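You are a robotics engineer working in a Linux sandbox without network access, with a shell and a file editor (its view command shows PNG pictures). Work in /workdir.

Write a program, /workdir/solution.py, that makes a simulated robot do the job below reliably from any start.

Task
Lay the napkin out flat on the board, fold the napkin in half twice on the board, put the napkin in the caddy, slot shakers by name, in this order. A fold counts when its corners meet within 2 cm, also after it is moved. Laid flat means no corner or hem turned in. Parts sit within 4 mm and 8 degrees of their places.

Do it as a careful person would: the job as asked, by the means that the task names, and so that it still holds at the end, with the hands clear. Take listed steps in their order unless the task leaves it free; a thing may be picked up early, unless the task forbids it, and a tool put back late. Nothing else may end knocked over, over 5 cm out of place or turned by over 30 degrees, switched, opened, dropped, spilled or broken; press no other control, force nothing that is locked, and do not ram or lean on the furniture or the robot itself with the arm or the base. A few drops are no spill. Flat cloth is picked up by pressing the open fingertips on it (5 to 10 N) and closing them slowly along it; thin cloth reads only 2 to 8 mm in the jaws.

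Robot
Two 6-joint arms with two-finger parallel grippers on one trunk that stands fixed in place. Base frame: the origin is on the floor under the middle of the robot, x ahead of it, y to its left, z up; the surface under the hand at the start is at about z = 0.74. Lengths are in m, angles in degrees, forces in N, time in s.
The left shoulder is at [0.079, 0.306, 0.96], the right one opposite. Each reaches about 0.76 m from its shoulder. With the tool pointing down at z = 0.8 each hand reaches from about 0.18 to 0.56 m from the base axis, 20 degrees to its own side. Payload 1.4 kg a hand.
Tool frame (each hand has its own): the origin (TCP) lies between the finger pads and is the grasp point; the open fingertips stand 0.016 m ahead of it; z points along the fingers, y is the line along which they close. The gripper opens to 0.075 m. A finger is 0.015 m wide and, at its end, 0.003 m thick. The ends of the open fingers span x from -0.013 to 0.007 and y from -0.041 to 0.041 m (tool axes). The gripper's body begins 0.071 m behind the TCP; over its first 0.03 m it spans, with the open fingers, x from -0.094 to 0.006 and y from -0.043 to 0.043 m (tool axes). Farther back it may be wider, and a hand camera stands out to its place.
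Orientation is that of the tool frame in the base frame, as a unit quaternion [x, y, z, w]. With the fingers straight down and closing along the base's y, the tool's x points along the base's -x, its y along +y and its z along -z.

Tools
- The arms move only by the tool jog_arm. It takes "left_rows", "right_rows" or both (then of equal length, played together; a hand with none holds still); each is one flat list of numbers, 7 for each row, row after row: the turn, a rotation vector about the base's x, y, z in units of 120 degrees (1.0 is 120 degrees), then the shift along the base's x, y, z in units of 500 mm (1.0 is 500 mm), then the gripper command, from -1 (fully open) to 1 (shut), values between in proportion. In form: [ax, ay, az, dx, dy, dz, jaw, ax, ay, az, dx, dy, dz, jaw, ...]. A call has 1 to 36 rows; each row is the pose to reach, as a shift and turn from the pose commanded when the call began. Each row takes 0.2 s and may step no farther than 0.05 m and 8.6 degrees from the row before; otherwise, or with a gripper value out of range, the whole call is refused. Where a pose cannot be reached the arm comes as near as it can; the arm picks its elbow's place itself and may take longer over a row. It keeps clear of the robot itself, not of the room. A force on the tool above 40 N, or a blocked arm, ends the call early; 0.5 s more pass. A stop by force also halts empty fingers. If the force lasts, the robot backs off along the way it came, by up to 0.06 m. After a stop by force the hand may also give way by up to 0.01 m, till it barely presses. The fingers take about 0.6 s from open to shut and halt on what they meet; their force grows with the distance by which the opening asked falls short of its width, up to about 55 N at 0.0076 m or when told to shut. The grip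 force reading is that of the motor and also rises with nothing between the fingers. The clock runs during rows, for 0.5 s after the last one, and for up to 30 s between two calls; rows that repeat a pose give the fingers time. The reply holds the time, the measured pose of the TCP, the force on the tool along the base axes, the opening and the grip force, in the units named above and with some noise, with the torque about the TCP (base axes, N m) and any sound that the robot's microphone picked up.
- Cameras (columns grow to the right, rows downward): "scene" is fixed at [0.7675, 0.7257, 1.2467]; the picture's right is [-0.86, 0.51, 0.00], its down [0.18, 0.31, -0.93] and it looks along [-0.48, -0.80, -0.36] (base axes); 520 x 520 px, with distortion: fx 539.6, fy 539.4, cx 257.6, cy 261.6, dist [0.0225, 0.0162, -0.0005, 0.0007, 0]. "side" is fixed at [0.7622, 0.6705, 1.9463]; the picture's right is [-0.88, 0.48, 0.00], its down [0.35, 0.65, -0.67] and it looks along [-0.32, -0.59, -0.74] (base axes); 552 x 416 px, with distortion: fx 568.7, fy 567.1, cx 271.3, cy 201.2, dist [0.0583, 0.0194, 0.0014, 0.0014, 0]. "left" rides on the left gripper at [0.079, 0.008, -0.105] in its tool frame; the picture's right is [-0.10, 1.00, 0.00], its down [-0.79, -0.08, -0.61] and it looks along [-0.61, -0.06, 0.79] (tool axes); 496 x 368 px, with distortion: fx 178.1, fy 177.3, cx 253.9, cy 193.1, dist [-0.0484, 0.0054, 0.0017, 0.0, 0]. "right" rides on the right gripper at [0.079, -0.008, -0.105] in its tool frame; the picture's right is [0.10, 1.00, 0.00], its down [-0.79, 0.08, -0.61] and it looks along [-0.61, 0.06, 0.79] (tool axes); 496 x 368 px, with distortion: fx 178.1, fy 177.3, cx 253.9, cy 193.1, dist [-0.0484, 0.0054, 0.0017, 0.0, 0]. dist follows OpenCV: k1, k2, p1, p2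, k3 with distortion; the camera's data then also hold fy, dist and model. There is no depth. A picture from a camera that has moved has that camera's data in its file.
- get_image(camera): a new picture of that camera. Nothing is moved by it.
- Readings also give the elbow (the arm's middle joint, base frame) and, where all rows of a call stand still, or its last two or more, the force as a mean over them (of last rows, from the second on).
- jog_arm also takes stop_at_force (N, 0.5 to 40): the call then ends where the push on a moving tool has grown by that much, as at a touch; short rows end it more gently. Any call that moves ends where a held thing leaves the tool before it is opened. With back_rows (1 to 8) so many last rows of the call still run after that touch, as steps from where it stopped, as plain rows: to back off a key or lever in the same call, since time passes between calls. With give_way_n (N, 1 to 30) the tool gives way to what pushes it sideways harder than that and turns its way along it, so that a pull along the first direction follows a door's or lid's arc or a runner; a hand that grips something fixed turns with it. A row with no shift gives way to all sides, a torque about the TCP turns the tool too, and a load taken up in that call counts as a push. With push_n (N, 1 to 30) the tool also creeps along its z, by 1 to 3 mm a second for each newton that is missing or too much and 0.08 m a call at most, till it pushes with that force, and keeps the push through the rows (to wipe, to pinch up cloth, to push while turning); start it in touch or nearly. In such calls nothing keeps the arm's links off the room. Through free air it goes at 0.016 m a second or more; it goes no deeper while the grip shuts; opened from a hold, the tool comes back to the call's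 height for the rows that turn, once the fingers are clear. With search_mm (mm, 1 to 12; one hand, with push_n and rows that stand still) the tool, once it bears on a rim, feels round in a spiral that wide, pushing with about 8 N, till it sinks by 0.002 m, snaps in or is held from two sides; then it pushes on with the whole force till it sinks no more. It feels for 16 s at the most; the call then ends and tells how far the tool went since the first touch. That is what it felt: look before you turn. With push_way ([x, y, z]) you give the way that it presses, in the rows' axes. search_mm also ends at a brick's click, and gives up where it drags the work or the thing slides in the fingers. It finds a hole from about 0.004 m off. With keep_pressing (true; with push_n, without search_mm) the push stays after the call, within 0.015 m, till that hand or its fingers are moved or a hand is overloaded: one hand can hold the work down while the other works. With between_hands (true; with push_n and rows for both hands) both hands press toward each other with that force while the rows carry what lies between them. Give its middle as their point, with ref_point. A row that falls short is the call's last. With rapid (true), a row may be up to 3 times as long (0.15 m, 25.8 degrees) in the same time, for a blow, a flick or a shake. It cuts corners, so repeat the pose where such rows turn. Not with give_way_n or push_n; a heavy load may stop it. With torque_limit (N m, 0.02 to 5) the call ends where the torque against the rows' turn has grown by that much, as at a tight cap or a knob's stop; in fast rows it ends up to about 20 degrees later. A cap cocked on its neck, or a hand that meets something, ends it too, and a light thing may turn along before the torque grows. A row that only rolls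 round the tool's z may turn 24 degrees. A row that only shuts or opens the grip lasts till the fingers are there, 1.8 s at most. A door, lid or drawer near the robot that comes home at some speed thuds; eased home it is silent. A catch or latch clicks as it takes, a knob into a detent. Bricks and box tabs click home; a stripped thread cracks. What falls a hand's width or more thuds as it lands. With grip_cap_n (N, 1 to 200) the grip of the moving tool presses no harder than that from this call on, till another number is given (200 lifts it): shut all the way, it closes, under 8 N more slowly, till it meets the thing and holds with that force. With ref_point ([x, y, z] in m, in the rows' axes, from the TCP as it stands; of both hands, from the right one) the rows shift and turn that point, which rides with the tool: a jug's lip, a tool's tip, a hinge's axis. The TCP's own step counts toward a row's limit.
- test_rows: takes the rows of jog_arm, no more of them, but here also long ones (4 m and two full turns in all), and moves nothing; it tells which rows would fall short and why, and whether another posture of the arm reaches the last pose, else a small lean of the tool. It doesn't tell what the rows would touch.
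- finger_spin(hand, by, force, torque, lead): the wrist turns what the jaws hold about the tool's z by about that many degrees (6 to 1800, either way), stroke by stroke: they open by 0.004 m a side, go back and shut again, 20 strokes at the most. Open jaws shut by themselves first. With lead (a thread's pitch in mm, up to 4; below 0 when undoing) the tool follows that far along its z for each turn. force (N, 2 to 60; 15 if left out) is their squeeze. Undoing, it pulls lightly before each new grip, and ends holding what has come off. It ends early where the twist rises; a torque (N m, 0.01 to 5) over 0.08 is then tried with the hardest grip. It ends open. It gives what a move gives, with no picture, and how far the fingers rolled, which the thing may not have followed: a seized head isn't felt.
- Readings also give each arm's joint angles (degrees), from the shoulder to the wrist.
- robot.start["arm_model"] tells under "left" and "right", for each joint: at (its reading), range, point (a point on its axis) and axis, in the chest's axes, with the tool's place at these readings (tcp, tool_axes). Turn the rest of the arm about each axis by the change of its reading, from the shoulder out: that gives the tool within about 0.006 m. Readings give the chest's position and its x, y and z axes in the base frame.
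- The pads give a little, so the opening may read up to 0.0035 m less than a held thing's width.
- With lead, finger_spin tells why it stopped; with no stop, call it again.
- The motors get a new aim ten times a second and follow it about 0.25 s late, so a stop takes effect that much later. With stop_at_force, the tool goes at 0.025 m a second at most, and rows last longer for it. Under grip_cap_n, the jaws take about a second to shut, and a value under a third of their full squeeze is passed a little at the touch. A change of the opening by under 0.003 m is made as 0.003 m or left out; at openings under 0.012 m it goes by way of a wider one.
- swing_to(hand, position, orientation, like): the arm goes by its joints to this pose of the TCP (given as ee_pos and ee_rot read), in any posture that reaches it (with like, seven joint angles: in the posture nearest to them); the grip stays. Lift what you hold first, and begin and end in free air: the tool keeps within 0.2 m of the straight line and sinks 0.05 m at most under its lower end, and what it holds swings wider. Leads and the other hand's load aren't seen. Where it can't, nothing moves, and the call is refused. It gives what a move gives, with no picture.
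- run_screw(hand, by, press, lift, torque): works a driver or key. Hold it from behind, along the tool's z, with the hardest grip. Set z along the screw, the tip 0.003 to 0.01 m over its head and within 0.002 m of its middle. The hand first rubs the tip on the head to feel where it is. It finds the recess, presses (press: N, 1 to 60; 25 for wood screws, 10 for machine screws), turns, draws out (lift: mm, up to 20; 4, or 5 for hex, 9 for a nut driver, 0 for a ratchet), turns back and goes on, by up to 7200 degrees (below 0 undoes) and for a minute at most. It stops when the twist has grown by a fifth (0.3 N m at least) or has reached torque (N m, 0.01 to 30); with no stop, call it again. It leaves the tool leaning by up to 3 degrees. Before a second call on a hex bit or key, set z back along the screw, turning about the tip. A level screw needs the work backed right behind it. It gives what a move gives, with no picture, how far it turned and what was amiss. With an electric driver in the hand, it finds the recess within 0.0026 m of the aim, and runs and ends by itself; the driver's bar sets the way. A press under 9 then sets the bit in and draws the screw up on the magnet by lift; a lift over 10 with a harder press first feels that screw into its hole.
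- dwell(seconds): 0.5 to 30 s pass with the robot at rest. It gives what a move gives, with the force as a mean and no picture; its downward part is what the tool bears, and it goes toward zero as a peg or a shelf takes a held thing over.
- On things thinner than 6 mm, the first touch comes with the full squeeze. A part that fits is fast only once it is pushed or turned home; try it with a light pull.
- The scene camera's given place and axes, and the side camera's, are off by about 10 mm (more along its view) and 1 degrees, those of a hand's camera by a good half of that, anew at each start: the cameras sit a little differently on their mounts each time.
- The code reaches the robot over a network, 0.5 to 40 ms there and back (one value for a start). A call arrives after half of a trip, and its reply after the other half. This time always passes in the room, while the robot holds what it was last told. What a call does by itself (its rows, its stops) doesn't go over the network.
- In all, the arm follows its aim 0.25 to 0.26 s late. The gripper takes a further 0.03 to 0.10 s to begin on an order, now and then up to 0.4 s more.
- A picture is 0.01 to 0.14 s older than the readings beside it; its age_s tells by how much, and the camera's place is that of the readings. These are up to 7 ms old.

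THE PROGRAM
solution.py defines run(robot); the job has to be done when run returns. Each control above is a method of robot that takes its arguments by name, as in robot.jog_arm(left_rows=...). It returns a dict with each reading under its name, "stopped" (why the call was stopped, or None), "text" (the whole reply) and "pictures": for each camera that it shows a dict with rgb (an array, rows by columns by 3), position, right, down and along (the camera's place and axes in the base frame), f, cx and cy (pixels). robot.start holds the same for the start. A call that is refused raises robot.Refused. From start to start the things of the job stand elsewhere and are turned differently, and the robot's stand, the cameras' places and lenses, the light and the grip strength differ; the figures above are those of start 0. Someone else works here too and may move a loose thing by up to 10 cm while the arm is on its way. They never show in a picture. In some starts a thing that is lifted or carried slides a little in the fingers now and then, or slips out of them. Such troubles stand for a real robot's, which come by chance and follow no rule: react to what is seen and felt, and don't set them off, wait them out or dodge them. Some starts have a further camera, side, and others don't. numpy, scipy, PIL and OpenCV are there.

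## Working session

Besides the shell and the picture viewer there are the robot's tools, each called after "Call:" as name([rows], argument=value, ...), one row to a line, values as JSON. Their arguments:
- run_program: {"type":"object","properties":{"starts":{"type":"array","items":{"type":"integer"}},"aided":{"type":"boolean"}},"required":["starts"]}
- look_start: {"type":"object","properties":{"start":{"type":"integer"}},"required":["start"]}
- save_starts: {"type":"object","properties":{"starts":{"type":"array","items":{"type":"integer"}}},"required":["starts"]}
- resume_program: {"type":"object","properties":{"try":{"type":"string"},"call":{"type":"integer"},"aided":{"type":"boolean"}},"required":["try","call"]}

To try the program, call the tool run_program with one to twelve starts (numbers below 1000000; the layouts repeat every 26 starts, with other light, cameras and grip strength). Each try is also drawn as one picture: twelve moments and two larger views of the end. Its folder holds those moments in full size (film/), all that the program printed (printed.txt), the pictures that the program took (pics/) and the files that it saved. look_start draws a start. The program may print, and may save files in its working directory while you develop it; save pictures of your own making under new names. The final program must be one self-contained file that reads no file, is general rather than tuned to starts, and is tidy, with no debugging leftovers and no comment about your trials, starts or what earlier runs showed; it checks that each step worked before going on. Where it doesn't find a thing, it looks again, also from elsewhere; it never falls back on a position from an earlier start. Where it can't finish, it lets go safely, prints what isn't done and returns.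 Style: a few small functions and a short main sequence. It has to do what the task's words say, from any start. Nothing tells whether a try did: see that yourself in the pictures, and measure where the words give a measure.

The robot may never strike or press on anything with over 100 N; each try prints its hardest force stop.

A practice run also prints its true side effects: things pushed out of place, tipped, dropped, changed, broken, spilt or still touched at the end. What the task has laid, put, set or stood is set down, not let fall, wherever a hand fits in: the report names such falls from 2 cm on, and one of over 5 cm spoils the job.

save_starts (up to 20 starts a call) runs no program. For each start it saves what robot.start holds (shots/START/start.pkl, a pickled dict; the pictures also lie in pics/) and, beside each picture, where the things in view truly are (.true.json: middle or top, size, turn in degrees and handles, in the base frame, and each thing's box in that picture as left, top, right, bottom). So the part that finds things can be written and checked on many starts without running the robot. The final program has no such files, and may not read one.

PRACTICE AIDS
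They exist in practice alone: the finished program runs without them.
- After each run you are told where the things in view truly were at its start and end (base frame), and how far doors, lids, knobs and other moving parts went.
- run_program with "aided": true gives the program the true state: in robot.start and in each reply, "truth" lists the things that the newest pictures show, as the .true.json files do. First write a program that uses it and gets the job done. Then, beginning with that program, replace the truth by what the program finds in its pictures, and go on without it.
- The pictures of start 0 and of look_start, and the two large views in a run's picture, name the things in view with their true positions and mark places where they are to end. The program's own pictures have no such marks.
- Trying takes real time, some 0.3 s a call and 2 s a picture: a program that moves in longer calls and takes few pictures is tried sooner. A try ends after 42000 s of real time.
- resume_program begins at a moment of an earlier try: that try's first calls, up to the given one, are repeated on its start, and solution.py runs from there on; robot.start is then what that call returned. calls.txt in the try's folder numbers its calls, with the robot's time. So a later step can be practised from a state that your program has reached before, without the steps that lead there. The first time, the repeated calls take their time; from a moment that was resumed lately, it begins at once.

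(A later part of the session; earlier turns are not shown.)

```bash
cd /workdir && ls -la runs/116_start3146 runs/117_start3173 runs/115_start3122 | head -60; find runs/116* runs/117* -type f | wc -l; find runs -type f | wc -l; du -sh runs; ls; ls -la parts exp | head -60
```

```text
runs/115_start3122:
total 34660
drwxr-xr-x   2 agent agent    4096 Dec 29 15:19 .
drwxr-xr-x 359 agent agent   16384 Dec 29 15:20 ..
-rw-r--r--   1 agent agent  504357 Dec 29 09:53 calls.pkl
-rw-r--r--   1 agent agent    2774 Jan  1  1970 calls.txt
-rw-r--r--   1 agent agent   26837 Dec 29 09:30 cp017.pkl
-rw-r--r--   1 agent agent   26856 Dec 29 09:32 cp027.pkl
-rw-r--r--   1 agent agent   26853 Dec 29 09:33 cp040.pkl
-rw-r--r--   1 agent agent   26855 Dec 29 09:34 cp051.pkl
-rw-r--r--   1 agent agent   26853 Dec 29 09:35 cp062.pkl
-rw-r--r--   1 agent agent   26847 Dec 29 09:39 cp081.pkl
-rw-r--r--   1 agent agent   26846 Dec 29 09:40 cp084.pkl
-rw-r--r--   1 agent agent   26861 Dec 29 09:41 cp092.pkl
-rw-r--r--   1 agent agent   26610 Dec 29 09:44 cp105.pkl
-rw-r--r--   1 agent agent   27006 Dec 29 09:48 cp121.pkl
-rw-r--r--   1 agent agent   27164 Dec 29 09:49 cp124.pkl
-rw-r--r--   1 agent agent   26863 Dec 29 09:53 cp142.pkl
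-rw-r--r--   1 agent agent 1038738 Jan  1  1970 film.png
-rw-r--r--   1 agent agent 2558327 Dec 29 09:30 k017_start.pkl
-rw-r--r--   1 agent agent 2558327 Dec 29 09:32 k027_draw_corner.pkl
-rw-r--r--   1 agent agent 2558327 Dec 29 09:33 k040_draw_corner.pkl
-rw-r--r--   1 agent agent 2558327 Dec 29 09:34 k051_draw_corner.pkl
-rw-r--r--   1 agent agent 2558327 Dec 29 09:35 k062_draw_corner.pkl
-rw-r--r--   1 agent agent 2558327 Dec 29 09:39 k081_first_fold.pkl
-rw-r--r--   1 agent agent 2558327 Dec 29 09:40 k084_first_fold.pkl
-rw-r--r--   1 agent agent 2558327 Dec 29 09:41 k092_strip.pkl
-rw-r--r--   1 agent agent 1279622 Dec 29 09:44 k105_fold2.pkl
-rw-r--r--   1 agent agent 2558327 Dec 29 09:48 k121_fold2.pkl
-rw-r--r--   1 agent agent 1279622 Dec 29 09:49 k124_fold2.pkl
-rw-r--r--   1 agent agent 2558327 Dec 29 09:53 k142_square.pkl
-rw-r--r--   1 agent agent    3870 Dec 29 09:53 log.txt
-rw-r--r--   1 agent agent       0 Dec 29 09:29 printed.txt
-rw-r--r--   1 agent agent  218342 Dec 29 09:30 s017_start.png
-rw-r--r--   1 agent agent  241412 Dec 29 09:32 s027_draw_corner.png
-rw-r--r--   1 agent agent  245900 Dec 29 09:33 s040_draw_corner.png
-rw-r--r--   1 agent agent  247968 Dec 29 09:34 s051_draw_corner.png
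-rw-r--r--   1 agent agent  249366 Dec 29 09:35 s062_draw_corner.png
-rw-r--r--   1 agent agent  210083 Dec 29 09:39 s081_first_fold.png
-rw-r--r--   1 agent agent  202283 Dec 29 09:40 s084_first_fold.png
-rw-r--r--   1 agent agent  225761 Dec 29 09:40 s086_pplaced.png
-rw-r--r--   1 agent agent  204010 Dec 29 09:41 s092_strip.png
-rw-r--r--   1 agent agent  233041 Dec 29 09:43 s101_pheldA.png
-rw-r--r--   1 agent agent  230881 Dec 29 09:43 s102_heldA.png
-rw-r--r--   1 agent agent  177159 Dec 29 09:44 s105_fold2.png
-rw-r--r--   1 agent agent  233729 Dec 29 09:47 s116_pheldE.png
-rw-r--r--   1 agent agent  236291 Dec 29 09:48 s118_ptop2.png
-rw-r--r--   1 agent agent  241606 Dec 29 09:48 s119_top2.png
-rw-r--r--   1 agent agent  175200 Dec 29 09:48 s121_fold2.png
-rw-r--r--   1 agent agent  226952 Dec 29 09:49 s123_pmid.png
-rw-r--r--   1 agent agent  162885 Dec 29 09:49 s124_fold2.png
-rw-r--r--   1 agent agent  227000 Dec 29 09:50 s126_plow.png
-rw-r--r--   1 agent agent  225665 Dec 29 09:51 s129_pfreeE.png
-rw-r--r--   1 agent agent  226253 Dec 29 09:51 s133_pdownA.png
-rw-r--r--   1 agent agent  201867 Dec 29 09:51 s134_downA.png
-rw-r--r--   1 agent agent  225604 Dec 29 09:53 s136_popened.png
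-rw-r--r--   1 agent agent  194896 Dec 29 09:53 s142_square.png
-rw-r--r--   1 agent agent   86020 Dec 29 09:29 solution.py

runs/116_start3146:
0
14182
9.4G	runs
__pycache__
build.sh
dev
exp
last.sh
parts
parts_old111
parts_old115
pics
runs
shots
show.py
solution.py
start0
tmp
exp:
total 344
drwxr-xr-x  2 agent agent  4096 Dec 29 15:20 .
drwxr-xr-x 13 agent agent  4096 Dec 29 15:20 ..
-rw-r--r--  1 agent agent  1599 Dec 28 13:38 base.py
-rw-r--r--  1 agent agent  4345 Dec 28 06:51 cloth.py
-rw-r--r--  1 agent agent  5858 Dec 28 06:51 common.py
-rw-r--r--  1 agent agent  1390 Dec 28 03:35 e1.py
-rw-r--r--  1 agent agent  1885 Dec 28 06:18 e10.py
-rw-r--r--  1 agent agent  2312 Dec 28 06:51 e11.py
-rw-r--r--  1 agent agent  1593 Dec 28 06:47 e12.py
-rw-r--r--  1 agent agent  1557 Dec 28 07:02 e13.py
-rw-r--r--  1 agent agent  2684 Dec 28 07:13 e14.py
-rw-r--r--  1 agent agent  2407 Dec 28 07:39 e15.py
-rw-r--r--  1 agent agent  2717 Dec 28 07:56 e16.py
-rw-r--r--  1 agent agent  1394 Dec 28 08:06 e17.py
-rw-r--r--  1 agent agent  2960 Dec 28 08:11 e18.py
-rw-r--r--  1 agent agent  1467 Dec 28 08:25 e19.py
-rw-r--r--  1 agent agent  1767 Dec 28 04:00 e2.py
-rw-r--r--  1 agent agent  1537 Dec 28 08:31 e20.py
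-rw-r--r--  1 agent agent  3527 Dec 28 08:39 e21.py
-rw-r--r--  1 agent agent  2076 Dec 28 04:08 e3.py
-rw-r--r--  1 agent agent  1780 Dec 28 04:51 e4.py
-rw-r--r--  1 agent agent   745 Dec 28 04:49 e5.py
-rw-r--r--  1 agent agent  2041 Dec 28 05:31 e6.py
-rw-r--r--  1 agent agent  1423 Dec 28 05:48 e7.py
-rw-r--r--  1 agent agent  1962 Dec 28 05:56 e8.py
-rw-r--r--  1 agent agent   929 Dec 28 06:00 e9.py
-rw-r--r--  1 agent agent  2232 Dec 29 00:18 f1.py
-rw-r--r--  1 agent agent  1610 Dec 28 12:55 f2.py
-rw-r--r--  1 agent agent   769 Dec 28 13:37 f3.py
-rw-r--r--  1 agent agent   406 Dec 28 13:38 f4.py
-rw-r--r--  1 agent agent  1005 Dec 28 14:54 f5.py
-rw-r--r--  1 agent agent  2166 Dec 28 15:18 f6.py
-rw-r--r--  1 agent agent   807 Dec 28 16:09 f7.py
-rw-r--r--  1 agent agent  2841 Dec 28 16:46 g1.py
-rw-r--r--  1 agent agent  1253 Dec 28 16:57 g2.py
-rw-r--r--  1 agent agent  3066 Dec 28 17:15 g3.py
-rw-r--r--  1 agent agent  1355 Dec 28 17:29 g4.py
-rw-r--r--  1 agent agent  2421 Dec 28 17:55 g5.py
-rw-r--r--  1 agent agent  1914 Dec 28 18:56 h1.py
-rw-r--r--  1 agent agent  3781 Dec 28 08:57 p1.py
-rw-r--r--  1 agent agent  4823 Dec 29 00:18 p10.py
-rw-r--r--  1 agent agent  3400 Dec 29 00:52 p11.py
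-rw-r--r--  1 agent agent  5054 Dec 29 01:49 p12.py
-rw-r--r--  1 agent agent  4607 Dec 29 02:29 p13.py
-rw-r--r--  1 agent agent  6642 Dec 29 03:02 p14.py
-rw-r--r--  1 agent agent 10042 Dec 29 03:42 p15.py
-rw-r--r--  1 agent agent  9531 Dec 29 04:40 p16.py
-rw-r--r--  1 agent agent 12958 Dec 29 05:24 p17.py
-rw-r--r--  1 agent agent 12329 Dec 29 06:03 p18.py
-rw-r--r--  1 agent agent  4844 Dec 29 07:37 p19.py
-rw-r--r--  1 agent agent    79 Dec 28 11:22 p2.py
-rw-r--r--  1 agent agent   354 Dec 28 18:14 p3.py
-rw-r--r--  1 agent agent   903 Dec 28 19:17 p4.py
-rw-r--r--  1 agent agent  4437 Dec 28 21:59 p5.py
-rw-r--r--  1 agent agent  5631 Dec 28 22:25 p6.py
-rw-r--r--  1 agent agent  3395 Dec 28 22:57 p7.py
-rw-r--r--  1 agent agent  3441 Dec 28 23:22 p8.py
-rw-r--r--  1 agent agent  1724 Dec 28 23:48 p9.py
```

```bash
cd /workdir && which gcc cc g++ clang tcc rustc; python3 -c "import numba" 2>&1; python3 -V; nproc; free -g | head -2; pip list 2>/dev/null | head -40; cat parts/30_world.py | head -30; cat parts/50_napkin_sight.py
```

```text
Traceback (most recent call last):
  File "<string>", line 1, in <module>
    import numba
ModuleNotFoundError: No module named 'numba'
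Python 3.13.15
2
               total        used        free      shared  buff/cache   available
Mem:               3           0           3           0           0           3


# ---------------------------------------------------------------- calibration

class World:
    """Estimates the arms' errors and the poses of board and caddy together, from the hands' pictures."""

    PARTS = {"left": slice(0, 20), "right": slice(20, 40), "board": slice(40, 43), "caddy": slice(43, 46)}
    BOXES = {"board": (BOARD_SIZE, is_board), "caddy": (CADDY_SIZE, is_caddy)}
    PLAY = np.r_[[0.001] * 3, [0.003] * 3]          # what the joints' play adds to one picture
    LOST = np.array([0.025, 0.025, 0.06])

    def __init__(self, start):
        self.arms = {hand: Arm(start["arm_model"][hand], start["chest position"]) for hand in HANDS}
        self.state = np.zeros(46)
        self.covariance = np.diag(np.r_[Arm.ERROR_SPREAD, Arm.ERROR_SPREAD, self.LOST, self.LOST] ** 2)

    def reset(self, name, xy):
        part = self.PARTS[name]
        self.state[part] = [xy[0], xy[1], 0]
        self.covariance[part, :] = self.covariance[:, part] = 0
        self.covariance[part, part] = np.diag(self.LOST ** 2)

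    def loosen(self):
        """Allows for board and caddy having slid a little."""
        self.covariance[40:, 40:] += np.diag(np.tile([0.003, 0.003, 0.008], 2) ** 2)

    def frame(self, name, state=None):
        """The frame of the board or caddy, at the middle of its underside."""
        x, y, yaw = (self.state if state is None else state)[self.PARTS[name]]


# ---------------------------------------------------------------- seeing the napkin

def disc(radius):
    return cv2.getStructuringElement(cv2.MORPH_ELLIPSE, (2 * radius + 1,) * 2)


def reshape_mask(mask, operation, radius):
    return cv2.morphologyEx(mask.astype(np.uint8), operation, disc(radius)) > 0


def fit_line(points):
    """The direction of the line through these points and a point on it, as four numbers."""
    return cv2.fitLine(points[:, :2].astype(np.float32), cv2.DIST_L2, 0, 0.01, 0.01).ravel()


def cloth_on_board(rgb, on_board):
    """The share of cloth at each cell of a picture, by how much of the wood's yellow is missing."""
    red, yellow = tones(rgb)[1:]
    checks = reshape_mask(is_check(rgb) | on_board & (red > 0.2 + 1.5 * np.abs(yellow)), cv2.MORPH_OPEN, 2)
    near = reshape_mask(checks, cv2.MORPH_DILATE, 28)
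    yellow = (rgb[..., 1] - rgb[..., 2]) / (rgb[..., 0] + 4)
    if not checks.any() or not (on_board & ~near).any():
        return np.zeros(checks.shape)
    wood, cloth = np.median(yellow[on_board & ~near]), np.median(yellow[checks])
    share = np.clip((wood - yellow) / (wood - cloth), 0, 1)
    return np.where(on_board, share * near, reshape_mask(checks, cv2.MORPH_CLOSE, 14))


class Napkin:
    """The outline of the napkin, in steps of a millimetre, and its four corners, anticlockwise from the far left."""

    def __init__(self, mask, grid, z):
        contours = cv2.findContours(mask.astype(np.uint8), cv2.RETR_EXTERNAL, cv2.CHAIN_APPROX_NONE)[0]
        contour = max(contours, key=cv2.contourArea)
        self.area = cv2.contourArea(contour) * grid.step ** 2 / NAPKIN_SIDE ** 2
        points = ndimage.gaussian_filter1d(grid.place(contour[:, 0, ::-1]), 2, axis=0, mode="wrap")
        run = np.r_[0, np.cumsum(np.linalg.norm(np.diff(points, axis=0), axis=1))]
        marks = np.arange(0, run[-1], 0.001)
        self.outline = np.c_[np.interp(marks, run, points[:, 0]), np.interp(marks, run, points[:, 1]), np.full(len(marks), z)]
        self.middle = at_height(grid.place(np.argwhere(mask).mean(0)), z)
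        self.yaw = wrap(-cv2.minAreaRect(contour)[2], 90)
        self.axis = heading_of(np.linalg.eigh(np.cov(np.argwhere(mask).T))[1][:, 1])
        self.marks = [np.argmax(self.outline @ direction(self.yaw + angle)) for angle in (45, 135, -135, -45)]
        self.corners = self.outline[self.marks]

    def farthest(self, way):
        return self.outline[np.argmax(self.outline @ way)]

    def stretch(self, start, stop):
        return self.outline[np.arange(start, stop) % len(self.outline)]

    def inward(self, k):
        """The way from a corner into the cloth."""
        return unit(self.stretch(self.marks[k] - 50, self.marks[k] + 50).mean(0) - self.corners[k])

    def side_middle(self, k):
        middle = (self.corners[k] + self.corners[(k + 1) % 4]) / 2
        return self.outline[np.linalg.norm(self.outline - middle, axis=1).argmin()]

    def sides(self):
        """The lengths of the left, near, right and far side."""
        return np.linalg.norm(np.roll(self.corners, -1, 0) - self.corners, axis=1)

    def bluntness(self, k):
        """By how much a corner falls short of the point where its two hems would meet."""
        lines = [fit_line(self.stretch(self.marks[k] + a, self.marks[k] + b)) for a, b in ((-70, -25), (25, 70))]
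        steps = np.linalg.lstsq(np.c_[lines[0][:2], -lines[1][:2]], lines[1][2:] - lines[0][2:], rcond=None)[0]
        return (self.corners[k, :2] - lines[0][2:] - steps[0] * lines[0][:2]) @ self.inward(k)[:2]

    def shortfalls(self):
        return np.maximum(NAPKIN_SIDE - self.sides(), 0)

    def flaws(self):
        """How much cloth seems to be missing at each corner."""
        return self.shortfalls() + np.roll(self.shortfalls(), 1) + [2 * abs(self.bluntness(k)) for k in range(4)]

    def measures(self, length, width):
        """Whether the outline is about that of a rectangle of this length along x and this width."""
        return np.abs(self.sides() - np.tile([length, width], 2)).max() < 0.04 and \
            abs(self.area - length * width / NAPKIN_SIDE ** 2) < 0.06

    def is_flat(self):
        return self.area > 0.93 and self.shortfalls().max() < 0.016 and max(map(self.bluntness, range(4))) < 0.01


def napkin_on_board(rig, views):
    board = board_top(rig)
    grid = Grid(board[:3, 3], BOARD_SIZE + 0.2, 0.001)
    on_board = (np.abs((grid.xy - board[:2, 3]) @ board[:2, :2]) < BOARD_SIZE[:2] / 2 - 0.005).all(-1)
    total, weights = np.zeros(grid.shape), np.full(grid.shape, 1e-9)
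    for view in views:
        rgb, seen = grid.picture(view, BOARD_Z + 0.002)
        weight = seen / (((grid.xy - view.place[:2]) ** 2).sum(-1) + (view.place[2] - BOARD_Z) ** 2) ** 2
        total += weight * cloth_on_board(rgb * seen[..., None], on_board & seen)
        weights += weight
    mask = reshape_mask(total / weights > 0.55, cv2.MORPH_OPEN, 3)
    return Napkin(mask, grid, BOARD_Z) if mask.sum() > 8000 else None


def see_napkin(rig):
    """Looks at the near and the far half of the board, with the other hand too if that shows no napkin."""
    rig.world.loosen()
    board = board_top(rig)
    hand = rig.nearer(board[:3, 3])
    for hand in (hand, other(hand)):
        rig.openings[hand] = 0.0
        napkin = napkin_on_board(rig, [rig.look_at(hand, apply(board, x * AHEAD), 0.96, 0) for x in (-0.085, 0.09)])
        if napkin:
            return napkin
    raise Unfinished("the napkin is not to be seen on the board")


def see_napkin_at_caddy(rig):
    """Finds the folded napkin by its red squares, in the caddy or on the way there."""
    rig.world.loosen()
    middle = compartment(rig)[:3, 3]
    grid, checks = Grid(middle + 0.2 * LEFT, (0.5, 0.8), 0.001), False
    hand = rig.nearer(middle)
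    rig.openings[hand] = 0.0
    for y in (0, 0.25):
        rgb, seen = grid.picture(rig.look_at(hand, middle + y * LEFT, 0.97, 0), BOARD_Z)
        local = apply(np.linalg.inv(compartment(rig)), np.dstack([grid.xy, np.zeros(grid.shape)]))
        labels = (local[..., 0] > COMPARTMENT_SIZE[0] / 2 - 0.005) & (np.abs(local[..., 1]) < CADDY_SIZE[1] / 2)
        checks = checks | reshape_mask(is_check(rgb) & seen & ~labels, cv2.MORPH_OPEN, 3)
        mask = reshape_mask(checks, cv2.MORPH_CLOSE, 16)
        if mask.sum() > 14000:
            return Napkin(mask, grid, BOARD_Z)
    raise Unfinished("the folded napkin is not to be seen")which: no gcc in (/usr/local/sbin:/usr/local/bin:/usr/sbin:/usr/bin:/sbin:/bin)
which: no cc in (/usr/local/sbin:/usr/local/bin:/usr/sbin:/usr/bin:/sbin:/bin)
which: no g++ in (/usr/local/sbin:/usr/local/bin:/usr/sbin:/usr/bin:/sbin:/bin)
which: no clang in (/usr/local/sbin:/usr/local/bin:/usr/sbin:/usr/bin:/sbin:/bin)
which: no tcc in (/usr/local/sbin:/usr/local/bin:/usr/sbin:/usr/bin:/sbin:/bin)
which: no rustc in (/usr/local/sbin:/usr/local/bin:/usr/sbin:/usr/bin:/sbin:/bin)
```

```bash
cd /workdir && for d in runs/115_*; do echo "== $d"; grep -E "^\[[0-9]+ [0-9]+s\] (=|V |FLAT|Trace|pick|#(heldE|top2|low|freeE|downA|opened|placed))" $d/log.txt | cut -c1-230; done | head -150
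```

```text
== runs/115_start2378
[0 0s] V {'A': ('push', 0.026), 'low': 1, 'lean': 45}
[65 94s] FLAT
[83 116s] pick True [('l', 't0', [-1, 0], 0.0016), ('r', 't0', [-2, 1], 0.0019)]
[94 133s] #placed [[-153, -171, 1], [-148, 145, 1], [-121, 130, 23], [-140, -157, 17]] tips [[-128, 128, 11], [-136, -153, 14]] [0.0016, 0.0019]
[101 143s] =strip [[-153, -171, 1], [-150, 146, 1], [-152, 142, 3], [-144, -162, 2]] pairs [[-9, -9, -1], [2, 4, -2]] spread 317 open 0.49 top 15
[116 161s] pick True [('r', 't3', [-4, 1], 0.0019)]
[132 181s] pick True [('l', 't21', [8, -4], 0.0022)]
[133 181s] #heldE [[-152, -164, 1], [-132, 126, 17], [-138, 122, 27], [-147, -154, 2]] tips [[-27, 140, 6], [-129, 128, 15]] [0.0022, 0.0019]
[135 185s] #top2 [[-196, -11, 1], [-138, 174, 117], [-147, 174, 126], [-188, -2, 2]] tips [[-36, 185, 107], [-137, 175, 114]] [0.0022, 0.0019]
[143 190s] #low [[-196, -11, 1], [-163, 3, 25], [-171, 3, 35], [-188, -2, 2]] tips [[-60, 6, 21], [-163, 4, 23]] [0.0022, 0.0019]
[146 194s] #freeE [[-196, -11, 1], [-163, 3, 25], [-172, 3, 35], [-189, -1, 2]] tips [[-32, 102, 121], [-164, 4, 23]] [0.0298, 0.0019]
[150 197s] #downA [[-197, -11, 1], [-166, 1, 18], [-175, -3, 26], [-193, 1, 3]] tips [[-33, 104, 118], [-167, 5, 17]] [0.0298, 0.0019]
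[153 199s] #opened [[-197, -12, 1], [-181, 1, 12], [-190, -6, 21], [-194, -2, 1]] tips [[-33, 104, 118], [-165, 6, 19]] [0.0298, 0.0298]
[160 208s] =square [[-197, -12, 1], [-182, 0, 7], [-194, -10, 7], [-194, -2, 2]] pairs [[-3, -2, -6], [12, 2, 5]] spread 20 open 0.26 top 28
== runs/115_start2404
[0 0s] V {'A': ('push', 0.038), 'low': 1}
[63 92s] FLAT
[76 110s] pick True [('l', 't0', [-5, 0], 0.0016), ('r', 't0', [-4, 1], 0.0021)]
[86 125s] #placed [[-147, -174, 1], [-146, 147, 1], [-123, 126, 32], [-142, -161, 15]] tips [[-125, 126, 12], [-135, -154, 14]] [0.0016, 0.0021]
[93 135s] =strip [[-148, -175, 1], [-148, 144, 1], [-156, 137, 2], [-144, -163, 2]] pairs [[-4, -12, -1], [8, 7, -1]] spread 319 open 0.51 top 15
[107 154s] pick True [('r', 't2', [-6, 0], 0.0023)]
[123 173s] pick True [('l', 't24', [10, -5], 0.0025)]
[124 173s] #heldE [[-149, -170, 1], [-123, 113, 22], [-127, 107, 12], [-145, -159, 2]] tips [[-18, 131, 7], [-125, 111, 15]] [0.0025, 0.0023]
[126 177s] #top2 [[-207, -5, -1], [-127, 156, 120], [-133, 166, 114], [-202, 6, 2]] tips [[-31, 177, 101], [-131, 162, 114]] [0.0023, 0.0023]
[134 183s] #low [[-204, -15, -1], [-162, 12, 28], [-168, 22, 22], [-199, -5, 3]] tips [[-60, 19, 22], [-167, 19, 24]] [0.0023, 0.0023]
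[137 191s] #freeE [[-205, -15, -1], [-165, 12, 26], [-171, 22, 20], [-199, -5, 2]] tips [[-34, 120, 116], [-170, 18, 23]] [0.0297, 0.0023]
[141 194s] #downA [[-204, -15, -2], [-165, 12, 20], [-173, 21, 16], [-199, -4, 3]] tips [[-35, 120, 116], [-171, 18, 18]] [0.0297, 0.0023]
[144 195s] #opened [[-205, -15, 0], [-174, 9, 19], [-185, 20, 30], [-202, -7, 1]] tips [[-35, 120, 116], [-172, 19, 17]] [0.0297, 0.0299]
[151 203s] =square [[-205, -15, -1], [-178, 6, 13], [-202, 7, 22], [-201, -8, 1]] pairs [[-4, -7, -2], [24, -1, -9]] spread 36 open 0.26 top 28
== runs/115_start2405
[0 0s] V {'A': ('push', 0.023), 'low': 1, 'E': 0.022}
[118 147s] FLAT
[132 165s] pick False [('l', 't0', [-6, -2], 0.0), ('r', 't0', [-2, -1], 0.0021)]
[191 237s] pick False [('l', 't0', [-4, 0], 0.0), ('r', 't0', [-1, 0], 0.0021)]
[249 308s] pick True [('l', 't0', [-5, 1], 0.0013), ('r', 't0', [-2, 2], 0.0021)]
[250 316s] Traceback (most recent call last):
== runs/115_start2430
[0 0s] V {'A': ('hem', 0.024), 'E': 0.022}
[112 154s] FLAT
[124 171s] pick True [('l', 't0', [-5, 1], 0.0016), ('r', 't0', [-4, 3], 0.0018)]
[135 187s] #placed [[-134, -156, 1], [-126, 158, 1], [-108, 141, 11], [-128, -143, 13]] tips [[-107, 143, 12], [-126, -141, 11]] [0.0016, 0.0018]
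[142 196s] =strip [[-135, -156, 1], [-127, 158, 1], [-134, 145, 6], [-131, -149, 2]] pairs [[-4, -7, -1], [7, 13, -5]] spread 314 open 0.5 top 15
[152 209s] pick True [('r', 't3', [-2, 5], 0.0018)]
[169 229s] pick True [('l', 't24', [8, -5], 0.0018)]
[170 229s] #heldE [[-136, -155, 1], [-121, 133, 16], [-131, 125, 18], [-133, -148, 2]] tips [[-4, 151, 5], [-112, 135, 14]] [0.0018, 0.0018]
[172 230s] #top2 [[-134, -158, 1], [-128, 132, 64], [-138, 125, 65], [-131, -151, 2]] tips [[-17, 154, 43], [-119, 135, 62]] [0.0018, 0.0018]
[180 236s] #low [[-134, -157, 1], [-114, -96, 102], [-123, -104, 103], [-132, -150, 2]] tips [[-9, -96, 99], [-104, -94, 101]] [0.0018, 0.0018]
[183 240s] #freeE [[-134, -157, 1], [-120, -95, 99], [-129, -104, 100], [-133, -149, 3]] tips [[20, 5, 210], [-110, -93, 98]] [0.0304, 0.0018]
[187 244s] #downA [[-124, -162, 1], [-126, -138, 20], [-132, -149, 19], [-122, -160, 3]] tips [[20, 5, 217], [-116, -135, 19]] [0.0304, 0.0018]
[190 251s] #opened [[-125, -162, 1], [-132, -135, 25], [-135, -156, 13], [-124, -159, 2]] tips [[20, 5, 217], [-116, -135, 19]] [0.0304, 0.0304]
[197 260s] =square [[-125, -162, 1], [-132, -136, 24], [-135, -157, 13], [-124, -159, 2]] pairs [[-1, -3, -1], [3, 21, 11]] spread 35 open 0.19 top 46
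== runs/115_start2431
[0 0s] V {'A': ('push', 0.03)}
[110 143s] FLAT
[126 163s] pick True [('l', 't0', [-6, 0], 0.0019), ('r', 't0', [-4, 0], 0.0022)]
[137 180s] #placed [[-108, -150, 1], [-84, 167, 1], [-62, 145, 1], [-103, -134, 13]] tips [[-66, 145, 11], [-101, -132, 12]] [0.0019, 0.0022]
[145 191s] =strip [[-109, -137, 1], [-99, 184, 1], [-95, 179, 2], [-111, -122, 1]] pairs [[2, -15, 0], [-4, 5, -1]] spread 321 open 0.51 top 14
[157 206s] pick True [('r', 't3', [0, 1], 0.0022)]
[178 230s] pick True [('l', 't27', [15, -7], 0.0015)]
[179 230s] #heldE [[-115, -124, 1], [-76, 157, 18], [-79, 156, 26], [-117, -107, 1]] tips [[48, 153, 11], [-69, 163, 15]] [0.0015, 0.0022]
[181 234s] #top2 [[-140, 26, 1], [-84, 215, 117], [-89, 213, 124], [-139, 42, 1]] tips [[32, 226, 87], [-77, 213, 112]] [0.0015, 0.0022]
[189 240s] #low [[-141, 28, 1], [-117, 43, 28], [-122, 41, 35], [-142, 46, 2]] tips [[10, 39, 19], [-112, 42, 23]] [0.0015, 0.0022]
[192 243s] #freeE [[-141, 28, 1], [-117, 43, 27], [-123, 41, 34], [-143, 46, 2]] tips [[45, 133, 116], [-112, 42, 23]] [0.03, 0.0022]
[196 245s] #downA [[-142, 29, 1], [-120, 43, 23], [-124, 41, 30], [-146, 46, 2]] tips [[46, 134, 116], [-115, 44, 17]] [0.03, 0.0022]
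[199 247s] #opened [[-142, 29, 1], [-132, 41, 18], [-137, 34, 23], [-146, 46, 1]] tips [[46, 134, 116], [-117, 45, 16]] [0.03, 0.0303]
[206 255s] =square [[-142, 29, 1], [-135, 39, 6], [-143, 32, 1], [-146, 46, 1]] pairs [[1, -3, 0], [11, -7, 5]] spread 17 open 0.27 top 24
== runs/115_start2456
[0 0s] V {'A': ('push', 0.019), 'low': 1, 'lean': 15}
[114 158s] FLAT
[132 180s] pick True [('l', 't0', [0, -1], 0.0015), ('r', 't0', [-3, 2], 0.0022)]
[143 197s] #placed [[-144, -156, 1], [-131, 160, 1], [-111, 140, 31], [-138, -143, 13]] tips [[-111, 144, 12], [-135, -140, 13]] [0.0015, 0.0022]
[151 207s] =strip [[-144, -156, 1], [-133, 160, 1], [-142, 153, 2], [-140, -147, 2]] pairs [[-4, -9, -1], [9, 7, -1]] spread 316 open 0.5 top 15
[163 221s] pick True [('r', 't4', [-3, 3], 0.002)]
[180 242s] pick True [('l', 't27', [8, -5], 0.0022)]
[181 242s] #heldE [[-145, -153, 1], [-117, 144, 14], [-124, 138, 18], [-141, -145, 2]] tips [[0, 139, 7], [-117, 147, 11]] [0.0022, 0.002]
[183 246s] #top2 [[-172, -7, 1], [-123, 194, 118], [-132, 199, 123], [-167, 0, 2]] tips [[-10, 208, 99], [-123, 197, 115]] [0.0022, 0.002]
[191 252s] #low [[-172, -7, 0], [-154, 2, 26], [-164, 7, 32], [-167, -1, 1]] tips [[-35, 2, 24], [-157, 6, 25]] [0.0022, 0.002]
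[194 255s] #freeE [[-172, -7, 1], [-154, 2, 26], [-164, 7, 31], [-169, 7, 1]] tips [[-7, 98, 118], [-157, 6, 24]] [0.0295, 0.002]
[198 258s] #downA [[-173, -8, 0], [-156, 2, 19], [-164, 6, 27], [-170, 6, 1]] tips [[-7, 99, 117], [-160, 6, 17]] [0.0295, 0.002]
[201 260s] #opened [[-174, -8, 1], [-147, 2, 26], [-177, 5, 34], [-170, 6, 1]] tips [[-7, 99, 117], [-160, 6, 17]] [0.0295, 0.0302]
[208 269s] =square [[-174, -7, 1], [-157, 0, 32], [-179, -2, 34], [-170, 6, 1]] pairs [[-4, -13, 0], [22, 2, -2]] spread 36 open 0.23 top 34
== runs/115_start2457
[0 0s] V {'A': ('hem', 0.02), 'low': 1}
[113 148s] FLAT
[130 170s] pick True [('l', 't0', [-2, -2], 0.0019), ('r', 't0', [-4, 2], 0.0015)]
[140 186s] #placed [[-121, -159, 1], [-104, 158, 1], [-81, 138, 14], [-117, -148, 16]] tips [[-84, 138, 13], [-109, -142, 13]] [0.0019, 0.0015]
[147 195s] =strip [[-122, -161, 1], [-103, 156, 1], [-106, 152, 1], [-118, -153, 2]] pairs [[-4, -8, -1], [3, 4, 0]] spread 317 open 0.51 top 16
[156 208s] pick True [('r', 't4', [-2, 2], 0.0023)]
[172 228s] pick True [('l', 't27', [12, -7], 0.0023)]
[173 228s] #heldE [[-126, -155, 1], [-101, 134, 14], [-112, 132, 17], [-125, -144, 1]] tips [[28, 131, 6], [-93, 138, 14]] [0.0023, 0.0023]
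[175 232s] #top2 [[-113, -31, 1], [-103, 186, 112], [-114, 184, 115], [-114, -20, 1]] tips [[15, 200, 96], [-95, 190, 114]] [0.0023, 0.0023]
[183 238s] #low [[-114, -32, 1], [-103, -7, 22], [-114, -10, 25], [-119, -19, 1]] tips [[27, -11, 18], [-94, -7, 22]] [0.0023, 0.0023]
[186 242s] #freeE [[-115, -31, 1], [-103, -7, 22], [-114, -10, 25], [-120, -19, 1]] tips [[51, 83, 112], [-94, -7, 22]] [0.0304, 0.0023]
[190 244s] #downA [[-115, -31, 1], [-105, -8, 18], [-116, -11, 21], [-120, -19, 1]] tips [[52, 85, 111], [-96, -6, 16]] [0.0304, 0.0023]
[193 246s] #opened [[-115, -32, 0], [-107, 4, 19], [-115, -23, 18], [-120, -20, 1]] tips [[52, 85, 111], [-96, -6, 17]] [0.0304, 0.03]
[200 255s] =square [[-115, -32, 1], [-107, 9, 18], [-118, -6, 18], [-120, -19, 1]] pairs [[5, -13, 0], [11, 15, 0]] spread 45 open 0.23 top 26
== runs/115_start2483
[0 0s] V {'A': ('pleat', 0.035), 'lean': 45, 'z': 0.028, 'E': 0.022}
[118 152s] FLAT
[136 175s] pick True [('l', 't0', [1, -2], 0.0018), ('r', 't0', [-3, 1], 0.0016)]
[147 191s] #placed [[-107, -166, 1], [-110, 150, 1], [-90, 132, 13], [-106, -153, 14]] tips [[-92, 132, 11], [-101, -148, 11]] [0.0018, 0.0016]
[155 201s] =strip [[-107, -166, 1], [-111, 153, 1], [-114, 152, 1], [-109, -155, 1]] pairs [[2, -11, 0], [3, 1, 0]] spread 319 open 0.52 top 14
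[168 225s] pick True [('r', 't0', [-1, -3], 0.0022)]
[185 244s] pick False [('l', 't21', [7, -4], 0.0)]
[193 255s] =again [[-113, -153, 1], [-112, 164, 1], [-117, 162, 6], [-118, -140, 2]] pairs [[5, -13, -1], [5, 2, -5]] spread 317 open 0.5 top 22
[207 280s] pick True [('r', 't0', [-2, -3], 0.0022)]
[226 301s] pick True [('l', 't18', [5, -1], 0.0021)]
[227 301s] #heldE [[-117, -143, 1], [-113, 158, 21], [-118, 164, 17], [-122, -129, 2]] tips [[-5, 158, 5], [-104, 154, 14]] [0.0021, 0.0022]
[229 305s] #top2 [[-154, 7, 1], [-103, 204, 126], [-97, 212, 129], [-158, 22, 2]] tips [[-18, 214, 107], [-106, 202, 114]] [0.0021, 0.0022]
[237 310s] #low [[-154, 7, 1], [-118, 103, 72], [-115, 107, 76], [-158, 21, 2]] tips [[-60, 168, 35], [-120, 101, 60]] [0.0021, 0.0022]
[238 312s] Traceback (most recent call last):
== runs/115_start3044
[0 0s] V {'A': ('push', 0.023), 'low': 1}
[65 99s] FLAT
[81 118s] pick True [('l', 't0', [-4, 0], 0.0015), ('r', 't0', [-1, 5], 0.0018)]
[92 134s] #placed [[-102, -200, 1], [-136, 117, 1], [-119, 102, 23], [-104, -184, 17]] tips [[-116, 105, 12], [-93, -175, 13]] [0.0015, 0.0018]
[99 143s] =strip [[-102, -200, 1], [-136, 116, 1], [-135, 110, 7], [-97, -170, 13]] pairs [[-5, -30, -12], [-1, 6, -6]] spread 318 open 0.5 top 19
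[111 158s] pick True [('l', 't15', [-3, -5], 0.0022)]
[127 177s] pick True [('r', 't15', [7, -1], 0.0026)]
[128 177s] #heldE [[-101, -202, 1], [-139, 97, 1], [-138, 92, 6], [-91, -169, 4]] tips [[-88, -175, 7], [23, -170, 6]] [0.0022, 0.0026]
[130 178s] #top2 [[-94, -216, -2], [-139, 98, 1], [-138, 92, 6], [-97, -173, 40]] tips [[-91, -176, 43], [15, -168, 54]] [0.0022, 0.0024]
[138 185s] #low [[-61, 22, 29], [-143, 84, 1], [-140, 79, 6], [-80, 89, 24]] tips [[-76, 92, 25], [28, 102, 19]] [0.0022, 0.0024]
[141 188s] #freeE [[-65, 21, 24], [-143, 83, 1], [-141, 79, 6], [-81, 88, 24]] tips [[-78, 90, 26], [60, 8, 118]] [0.0022, 0.0297]
[145 190s] #downA [[-68, 16, 22], [-143, 83, 1], [-141, 79, 5], [-89, 87, 16]] tips [[-84, 91, 16], [61, 7, 118]] [0.0022, 0.0297]
[148 193s] #opened [[-70, 17, 20], [-143, 84, 1], [-141, 80, 5], [-93, 94, 14]] tips [[-82, 91, 16], [61, 7, 118]] [0.0297, 0.0297]
[155 201s] =square [[-70, 16, 21], [-142, 83, 1], [-140, 80, 6], [-93, 87, 11]] pairs [[23, -71, 10], [-2, 3, -5]] spread 100 open 0.24 top 33
== runs/115_start3070
[0 0s] V {'A': ('push', 0.03), 'low': 1}
[65 98s] FLAT
[83 120s] pick True [('l', 't0', [-2, 0], 0.0017), ('r', 't0', [-5, 4], 0.0017)]
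[93 135s] #placed [[-155, -171, 1], [-142, 146, 1], [-121, 130, 8], [-144, -155, 29]] tips [[-124, 129, 11], [-139, -153, 13]] [0.0017, 0.0017]
[100 144s] =strip [[-158, -174, 1], [-139, 143, 1], [-139, 135, 2], [-146, -168, 10]] pairs [[-12, -6, -9], [0, 8, -1]] spread 317 open 0.51 top 15
[110 157s] pick True [('l', 't7', [-3, -6], 0.0019)]
[125 175s] pick True [('r', 't7', [5, -3], 0.0019)]
[126 175s] #heldE [[-129, -158, 6], [-140, 129, 1], [-140, 120, 2], [-130, -161, 21]] tips [[-132, -156, 10], [-25, -162, 5]] [0.0019, 0.0019]
[128 179s] #top2 [[-132, -112, 107], [-157, 77, 1], [-157, 68, 2], [-132, -102, 120]] tips [[-135, -108, 110], [-29, -114, 108]] [0.0019, 0.0019]
[136 184s] #low [[-133, 57, 22], [-158, 79, 1], [-157, 70, 2], [-133, 66, 34]] tips [[-138, 59, 25], [-29, 51, 20]] [0.0019, 0.0019]
[139 187s] #freeE [[-134, 57, 21], [-158, 78, 1], [-158, 70, 2], [-133, 66, 34]] tips [[-138, 58, 25], [-7, -48, 118]] [0.0019, 0.0298]
[143 190s] #downA [[-137, 55, 12], [-158, 79, 1], [-158, 70, 1], [-135, 66, 22]] tips [[-141, 56, 16], [-7, -49, 117]] [0.0019, 0.0298]
[146 192s] #opened [[-139, 49, 26], [-158, 78, 1], [-158, 70, 1], [-148, 56, 25]] tips [[-140, 57, 16], [-7, -49, 117]] [0.03, 0.0298]
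[153 200s] =square [[-146, -21, 6], [-158, 79, 1], [-159, 71, 1], [-146, 61, 26]] pairs [[0, -82, -20], [1, 8, 0]] spread 100 open 0.24 top 37
== runs/115_start3096
[0 0s] V {'A': ('push', 0.038), 'low': 1, 'E': 0.035}
[64 99s] FLAT
[79 118s] pick True [('l', 't0', [-4, 1], 0.0017), ('r', 't0', [-6, 3], 0.0017)]
[89 133s] #placed [[-136, -152, 1], [-114, 162, 1], [-100, 140, 19], [-133, -140, 16]] tips [[-97, 145, 11], [-126, -136, 12]] [0.0017, 0.0017]
[96 143s] =strip [[-137, -152, 1], [-114, 161, 1], [-117, 151, 8], [-132, -143, 2]] pairs [[-5, -9, -1], [3, 10, -7]] spread 313 open 0.49 top 15
[107 158s] pick True [('l', 't4', [-2, -6], 0.0021)]
[124 178s] pick True [('r', 't9', [3, -2], 0.0023)]
```

```bash
cd /workdir && cat tmp/rep.py | head -40; python3 tmp/rep.py 115 'NOTHING' 'strip,ptop2,plow,pdownA,popened,square' 260 6 2378 2404 2431 2457 3070 3122 | tail -3
```

```text
import sys,glob,cv2,numpy as np,re
# usage: rep.py run 'logregex' 'pat,pat' width rows_per_start(last n pictures) [starts]
run,rx,pats,w=sys.argv[1],sys.argv[2],sys.argv[3],int(sys.argv[4]); per=int(sys.argv[5]) if len(sys.argv)>5 else 1
ds=sorted((d for r in run.split(',') for d in glob.glob('/workdir/runs/%s_*'%r)),key=lambda d:(d.split('/')[-1][:3],int(d.split('start')[-1])))
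if len(sys.argv)>6: ds=[d for d in ds if d.split('start')[-1] in sys.argv[6].split(',')]
rows=[]
for d in ds:
    s=d.split('start')[-1]
    if rx:
        for l in open(d+'/log.txt'):
            if re.search(rx,l): print(s,re.sub(r', ',',',l.rstrip().split('] ',1)[-1])[:210])
    ims=[]
    for p in pats.split(',') if pats else []:
        fs=sorted(glob.glob(d+'/s[0-9]*_'+p+'.png')); im=cv2.imread(fs[-1]) if fs else np.zeros((w,w,3),np.uint8)
        im=cv2.resize(im,(w,w),interpolation=cv2.INTER_AREA); cv2.putText(im,s+' '+p,(3,12),0,0.42,(0,255,255),1); ims.append(im)
    if ims: rows.append(np.hstack(ims))
if rows:
    while len(rows)%per: rows.append(rows[0]*0)
    cv2.imwrite('/workdir/tmp/m.png',np.vstack([np.hstack(rows[i:i+per]) for i in range(0,len(rows),per)]))
```

View /workdir/start0/pics/000_side.png

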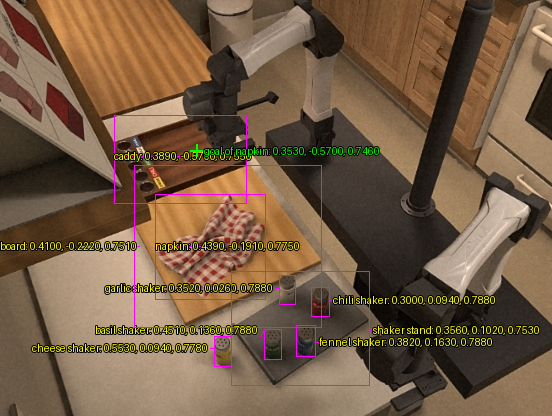

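```bash
cd /workdir && python3 tmp/rep.py 115 '' 'strip,ptop2,plow,pdownA,popened,square' 280 1 2378,2404,2431,2457,3070,3122; sed -n 1,60p parts/10_geometry.py
```

```text
"""Lay a napkin flat, fold it twice, put it in the caddy and slot the shakers by name."""
from collections import namedtuple

import cv2
import numpy as np
from scipy import ndimage
from scipy.optimize import linear_sum_assignment
from scipy.spatial.transform import Rotation

HANDS = ("left", "right")
AHEAD, LEFT, UP = np.eye(3)
TABLE_Z = 0.74
BOARD_SIZE = np.array([0.38, 0.40, 0.022])
CADDY_SIZE = np.array([0.33, 0.26, 0.03])
COMPARTMENT_SIZE = np.array([0.246, 0.243])
COMPARTMENT_MIDDLE = np.array([-0.036, 0.0, 0.006])
NAPKIN_SIDE = 0.318
CORNER_SIGNS = np.array([[1, 1, 0], [-1, 1, 0], [-1, -1, 0], [1, -1, 0]])      # anticlockwise from the far left
BOARD_Z = TABLE_Z + BOARD_SIZE[2]
CLEAR_Z = 0.88                                     # fingertips at this height pass over everything
PLATFORM_EDGE = np.array([0.165, 0.0, 0.875])      # the upper front edge of the robot's own platform
FULL_OPENING = 0.075
TIP = np.array([0.0, 0.0, 0.016])                  # between the fingertips, in tool axes
FINGER_POINT = np.array([0.004, 0.039, 0.016])     # the point of an open finger that its camera sees
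CAMERA_PLACE = np.array([0.079, 0.0, -0.105])


class Unfinished(Exception):
    """A step could not be done."""


# ---------------------------------------------------------------- geometry

def unit(v):
    v = np.asarray(v, float)
    return v / (np.linalg.norm(v, axis=-1, keepdims=True) + 1e-12)


def at_height(xy, z):
    return np.array([xy[0], xy[1], z])


def turn(rotvec):
    return cv2.Rodrigues(np.asarray(rotvec, float))[0]


def rotvec_of(R):
    return Rotation.from_matrix(R).as_rotvec()


def direction(degrees):
    return np.array([np.cos(np.radians(degrees)), np.sin(np.radians(degrees)), 0.0])


def heading_of(v):
    return np.degrees(np.arctan2(v[1], v[0]))


def wrap(degrees, period=360):
    return (degrees + period / 2) % period - period / 2
```

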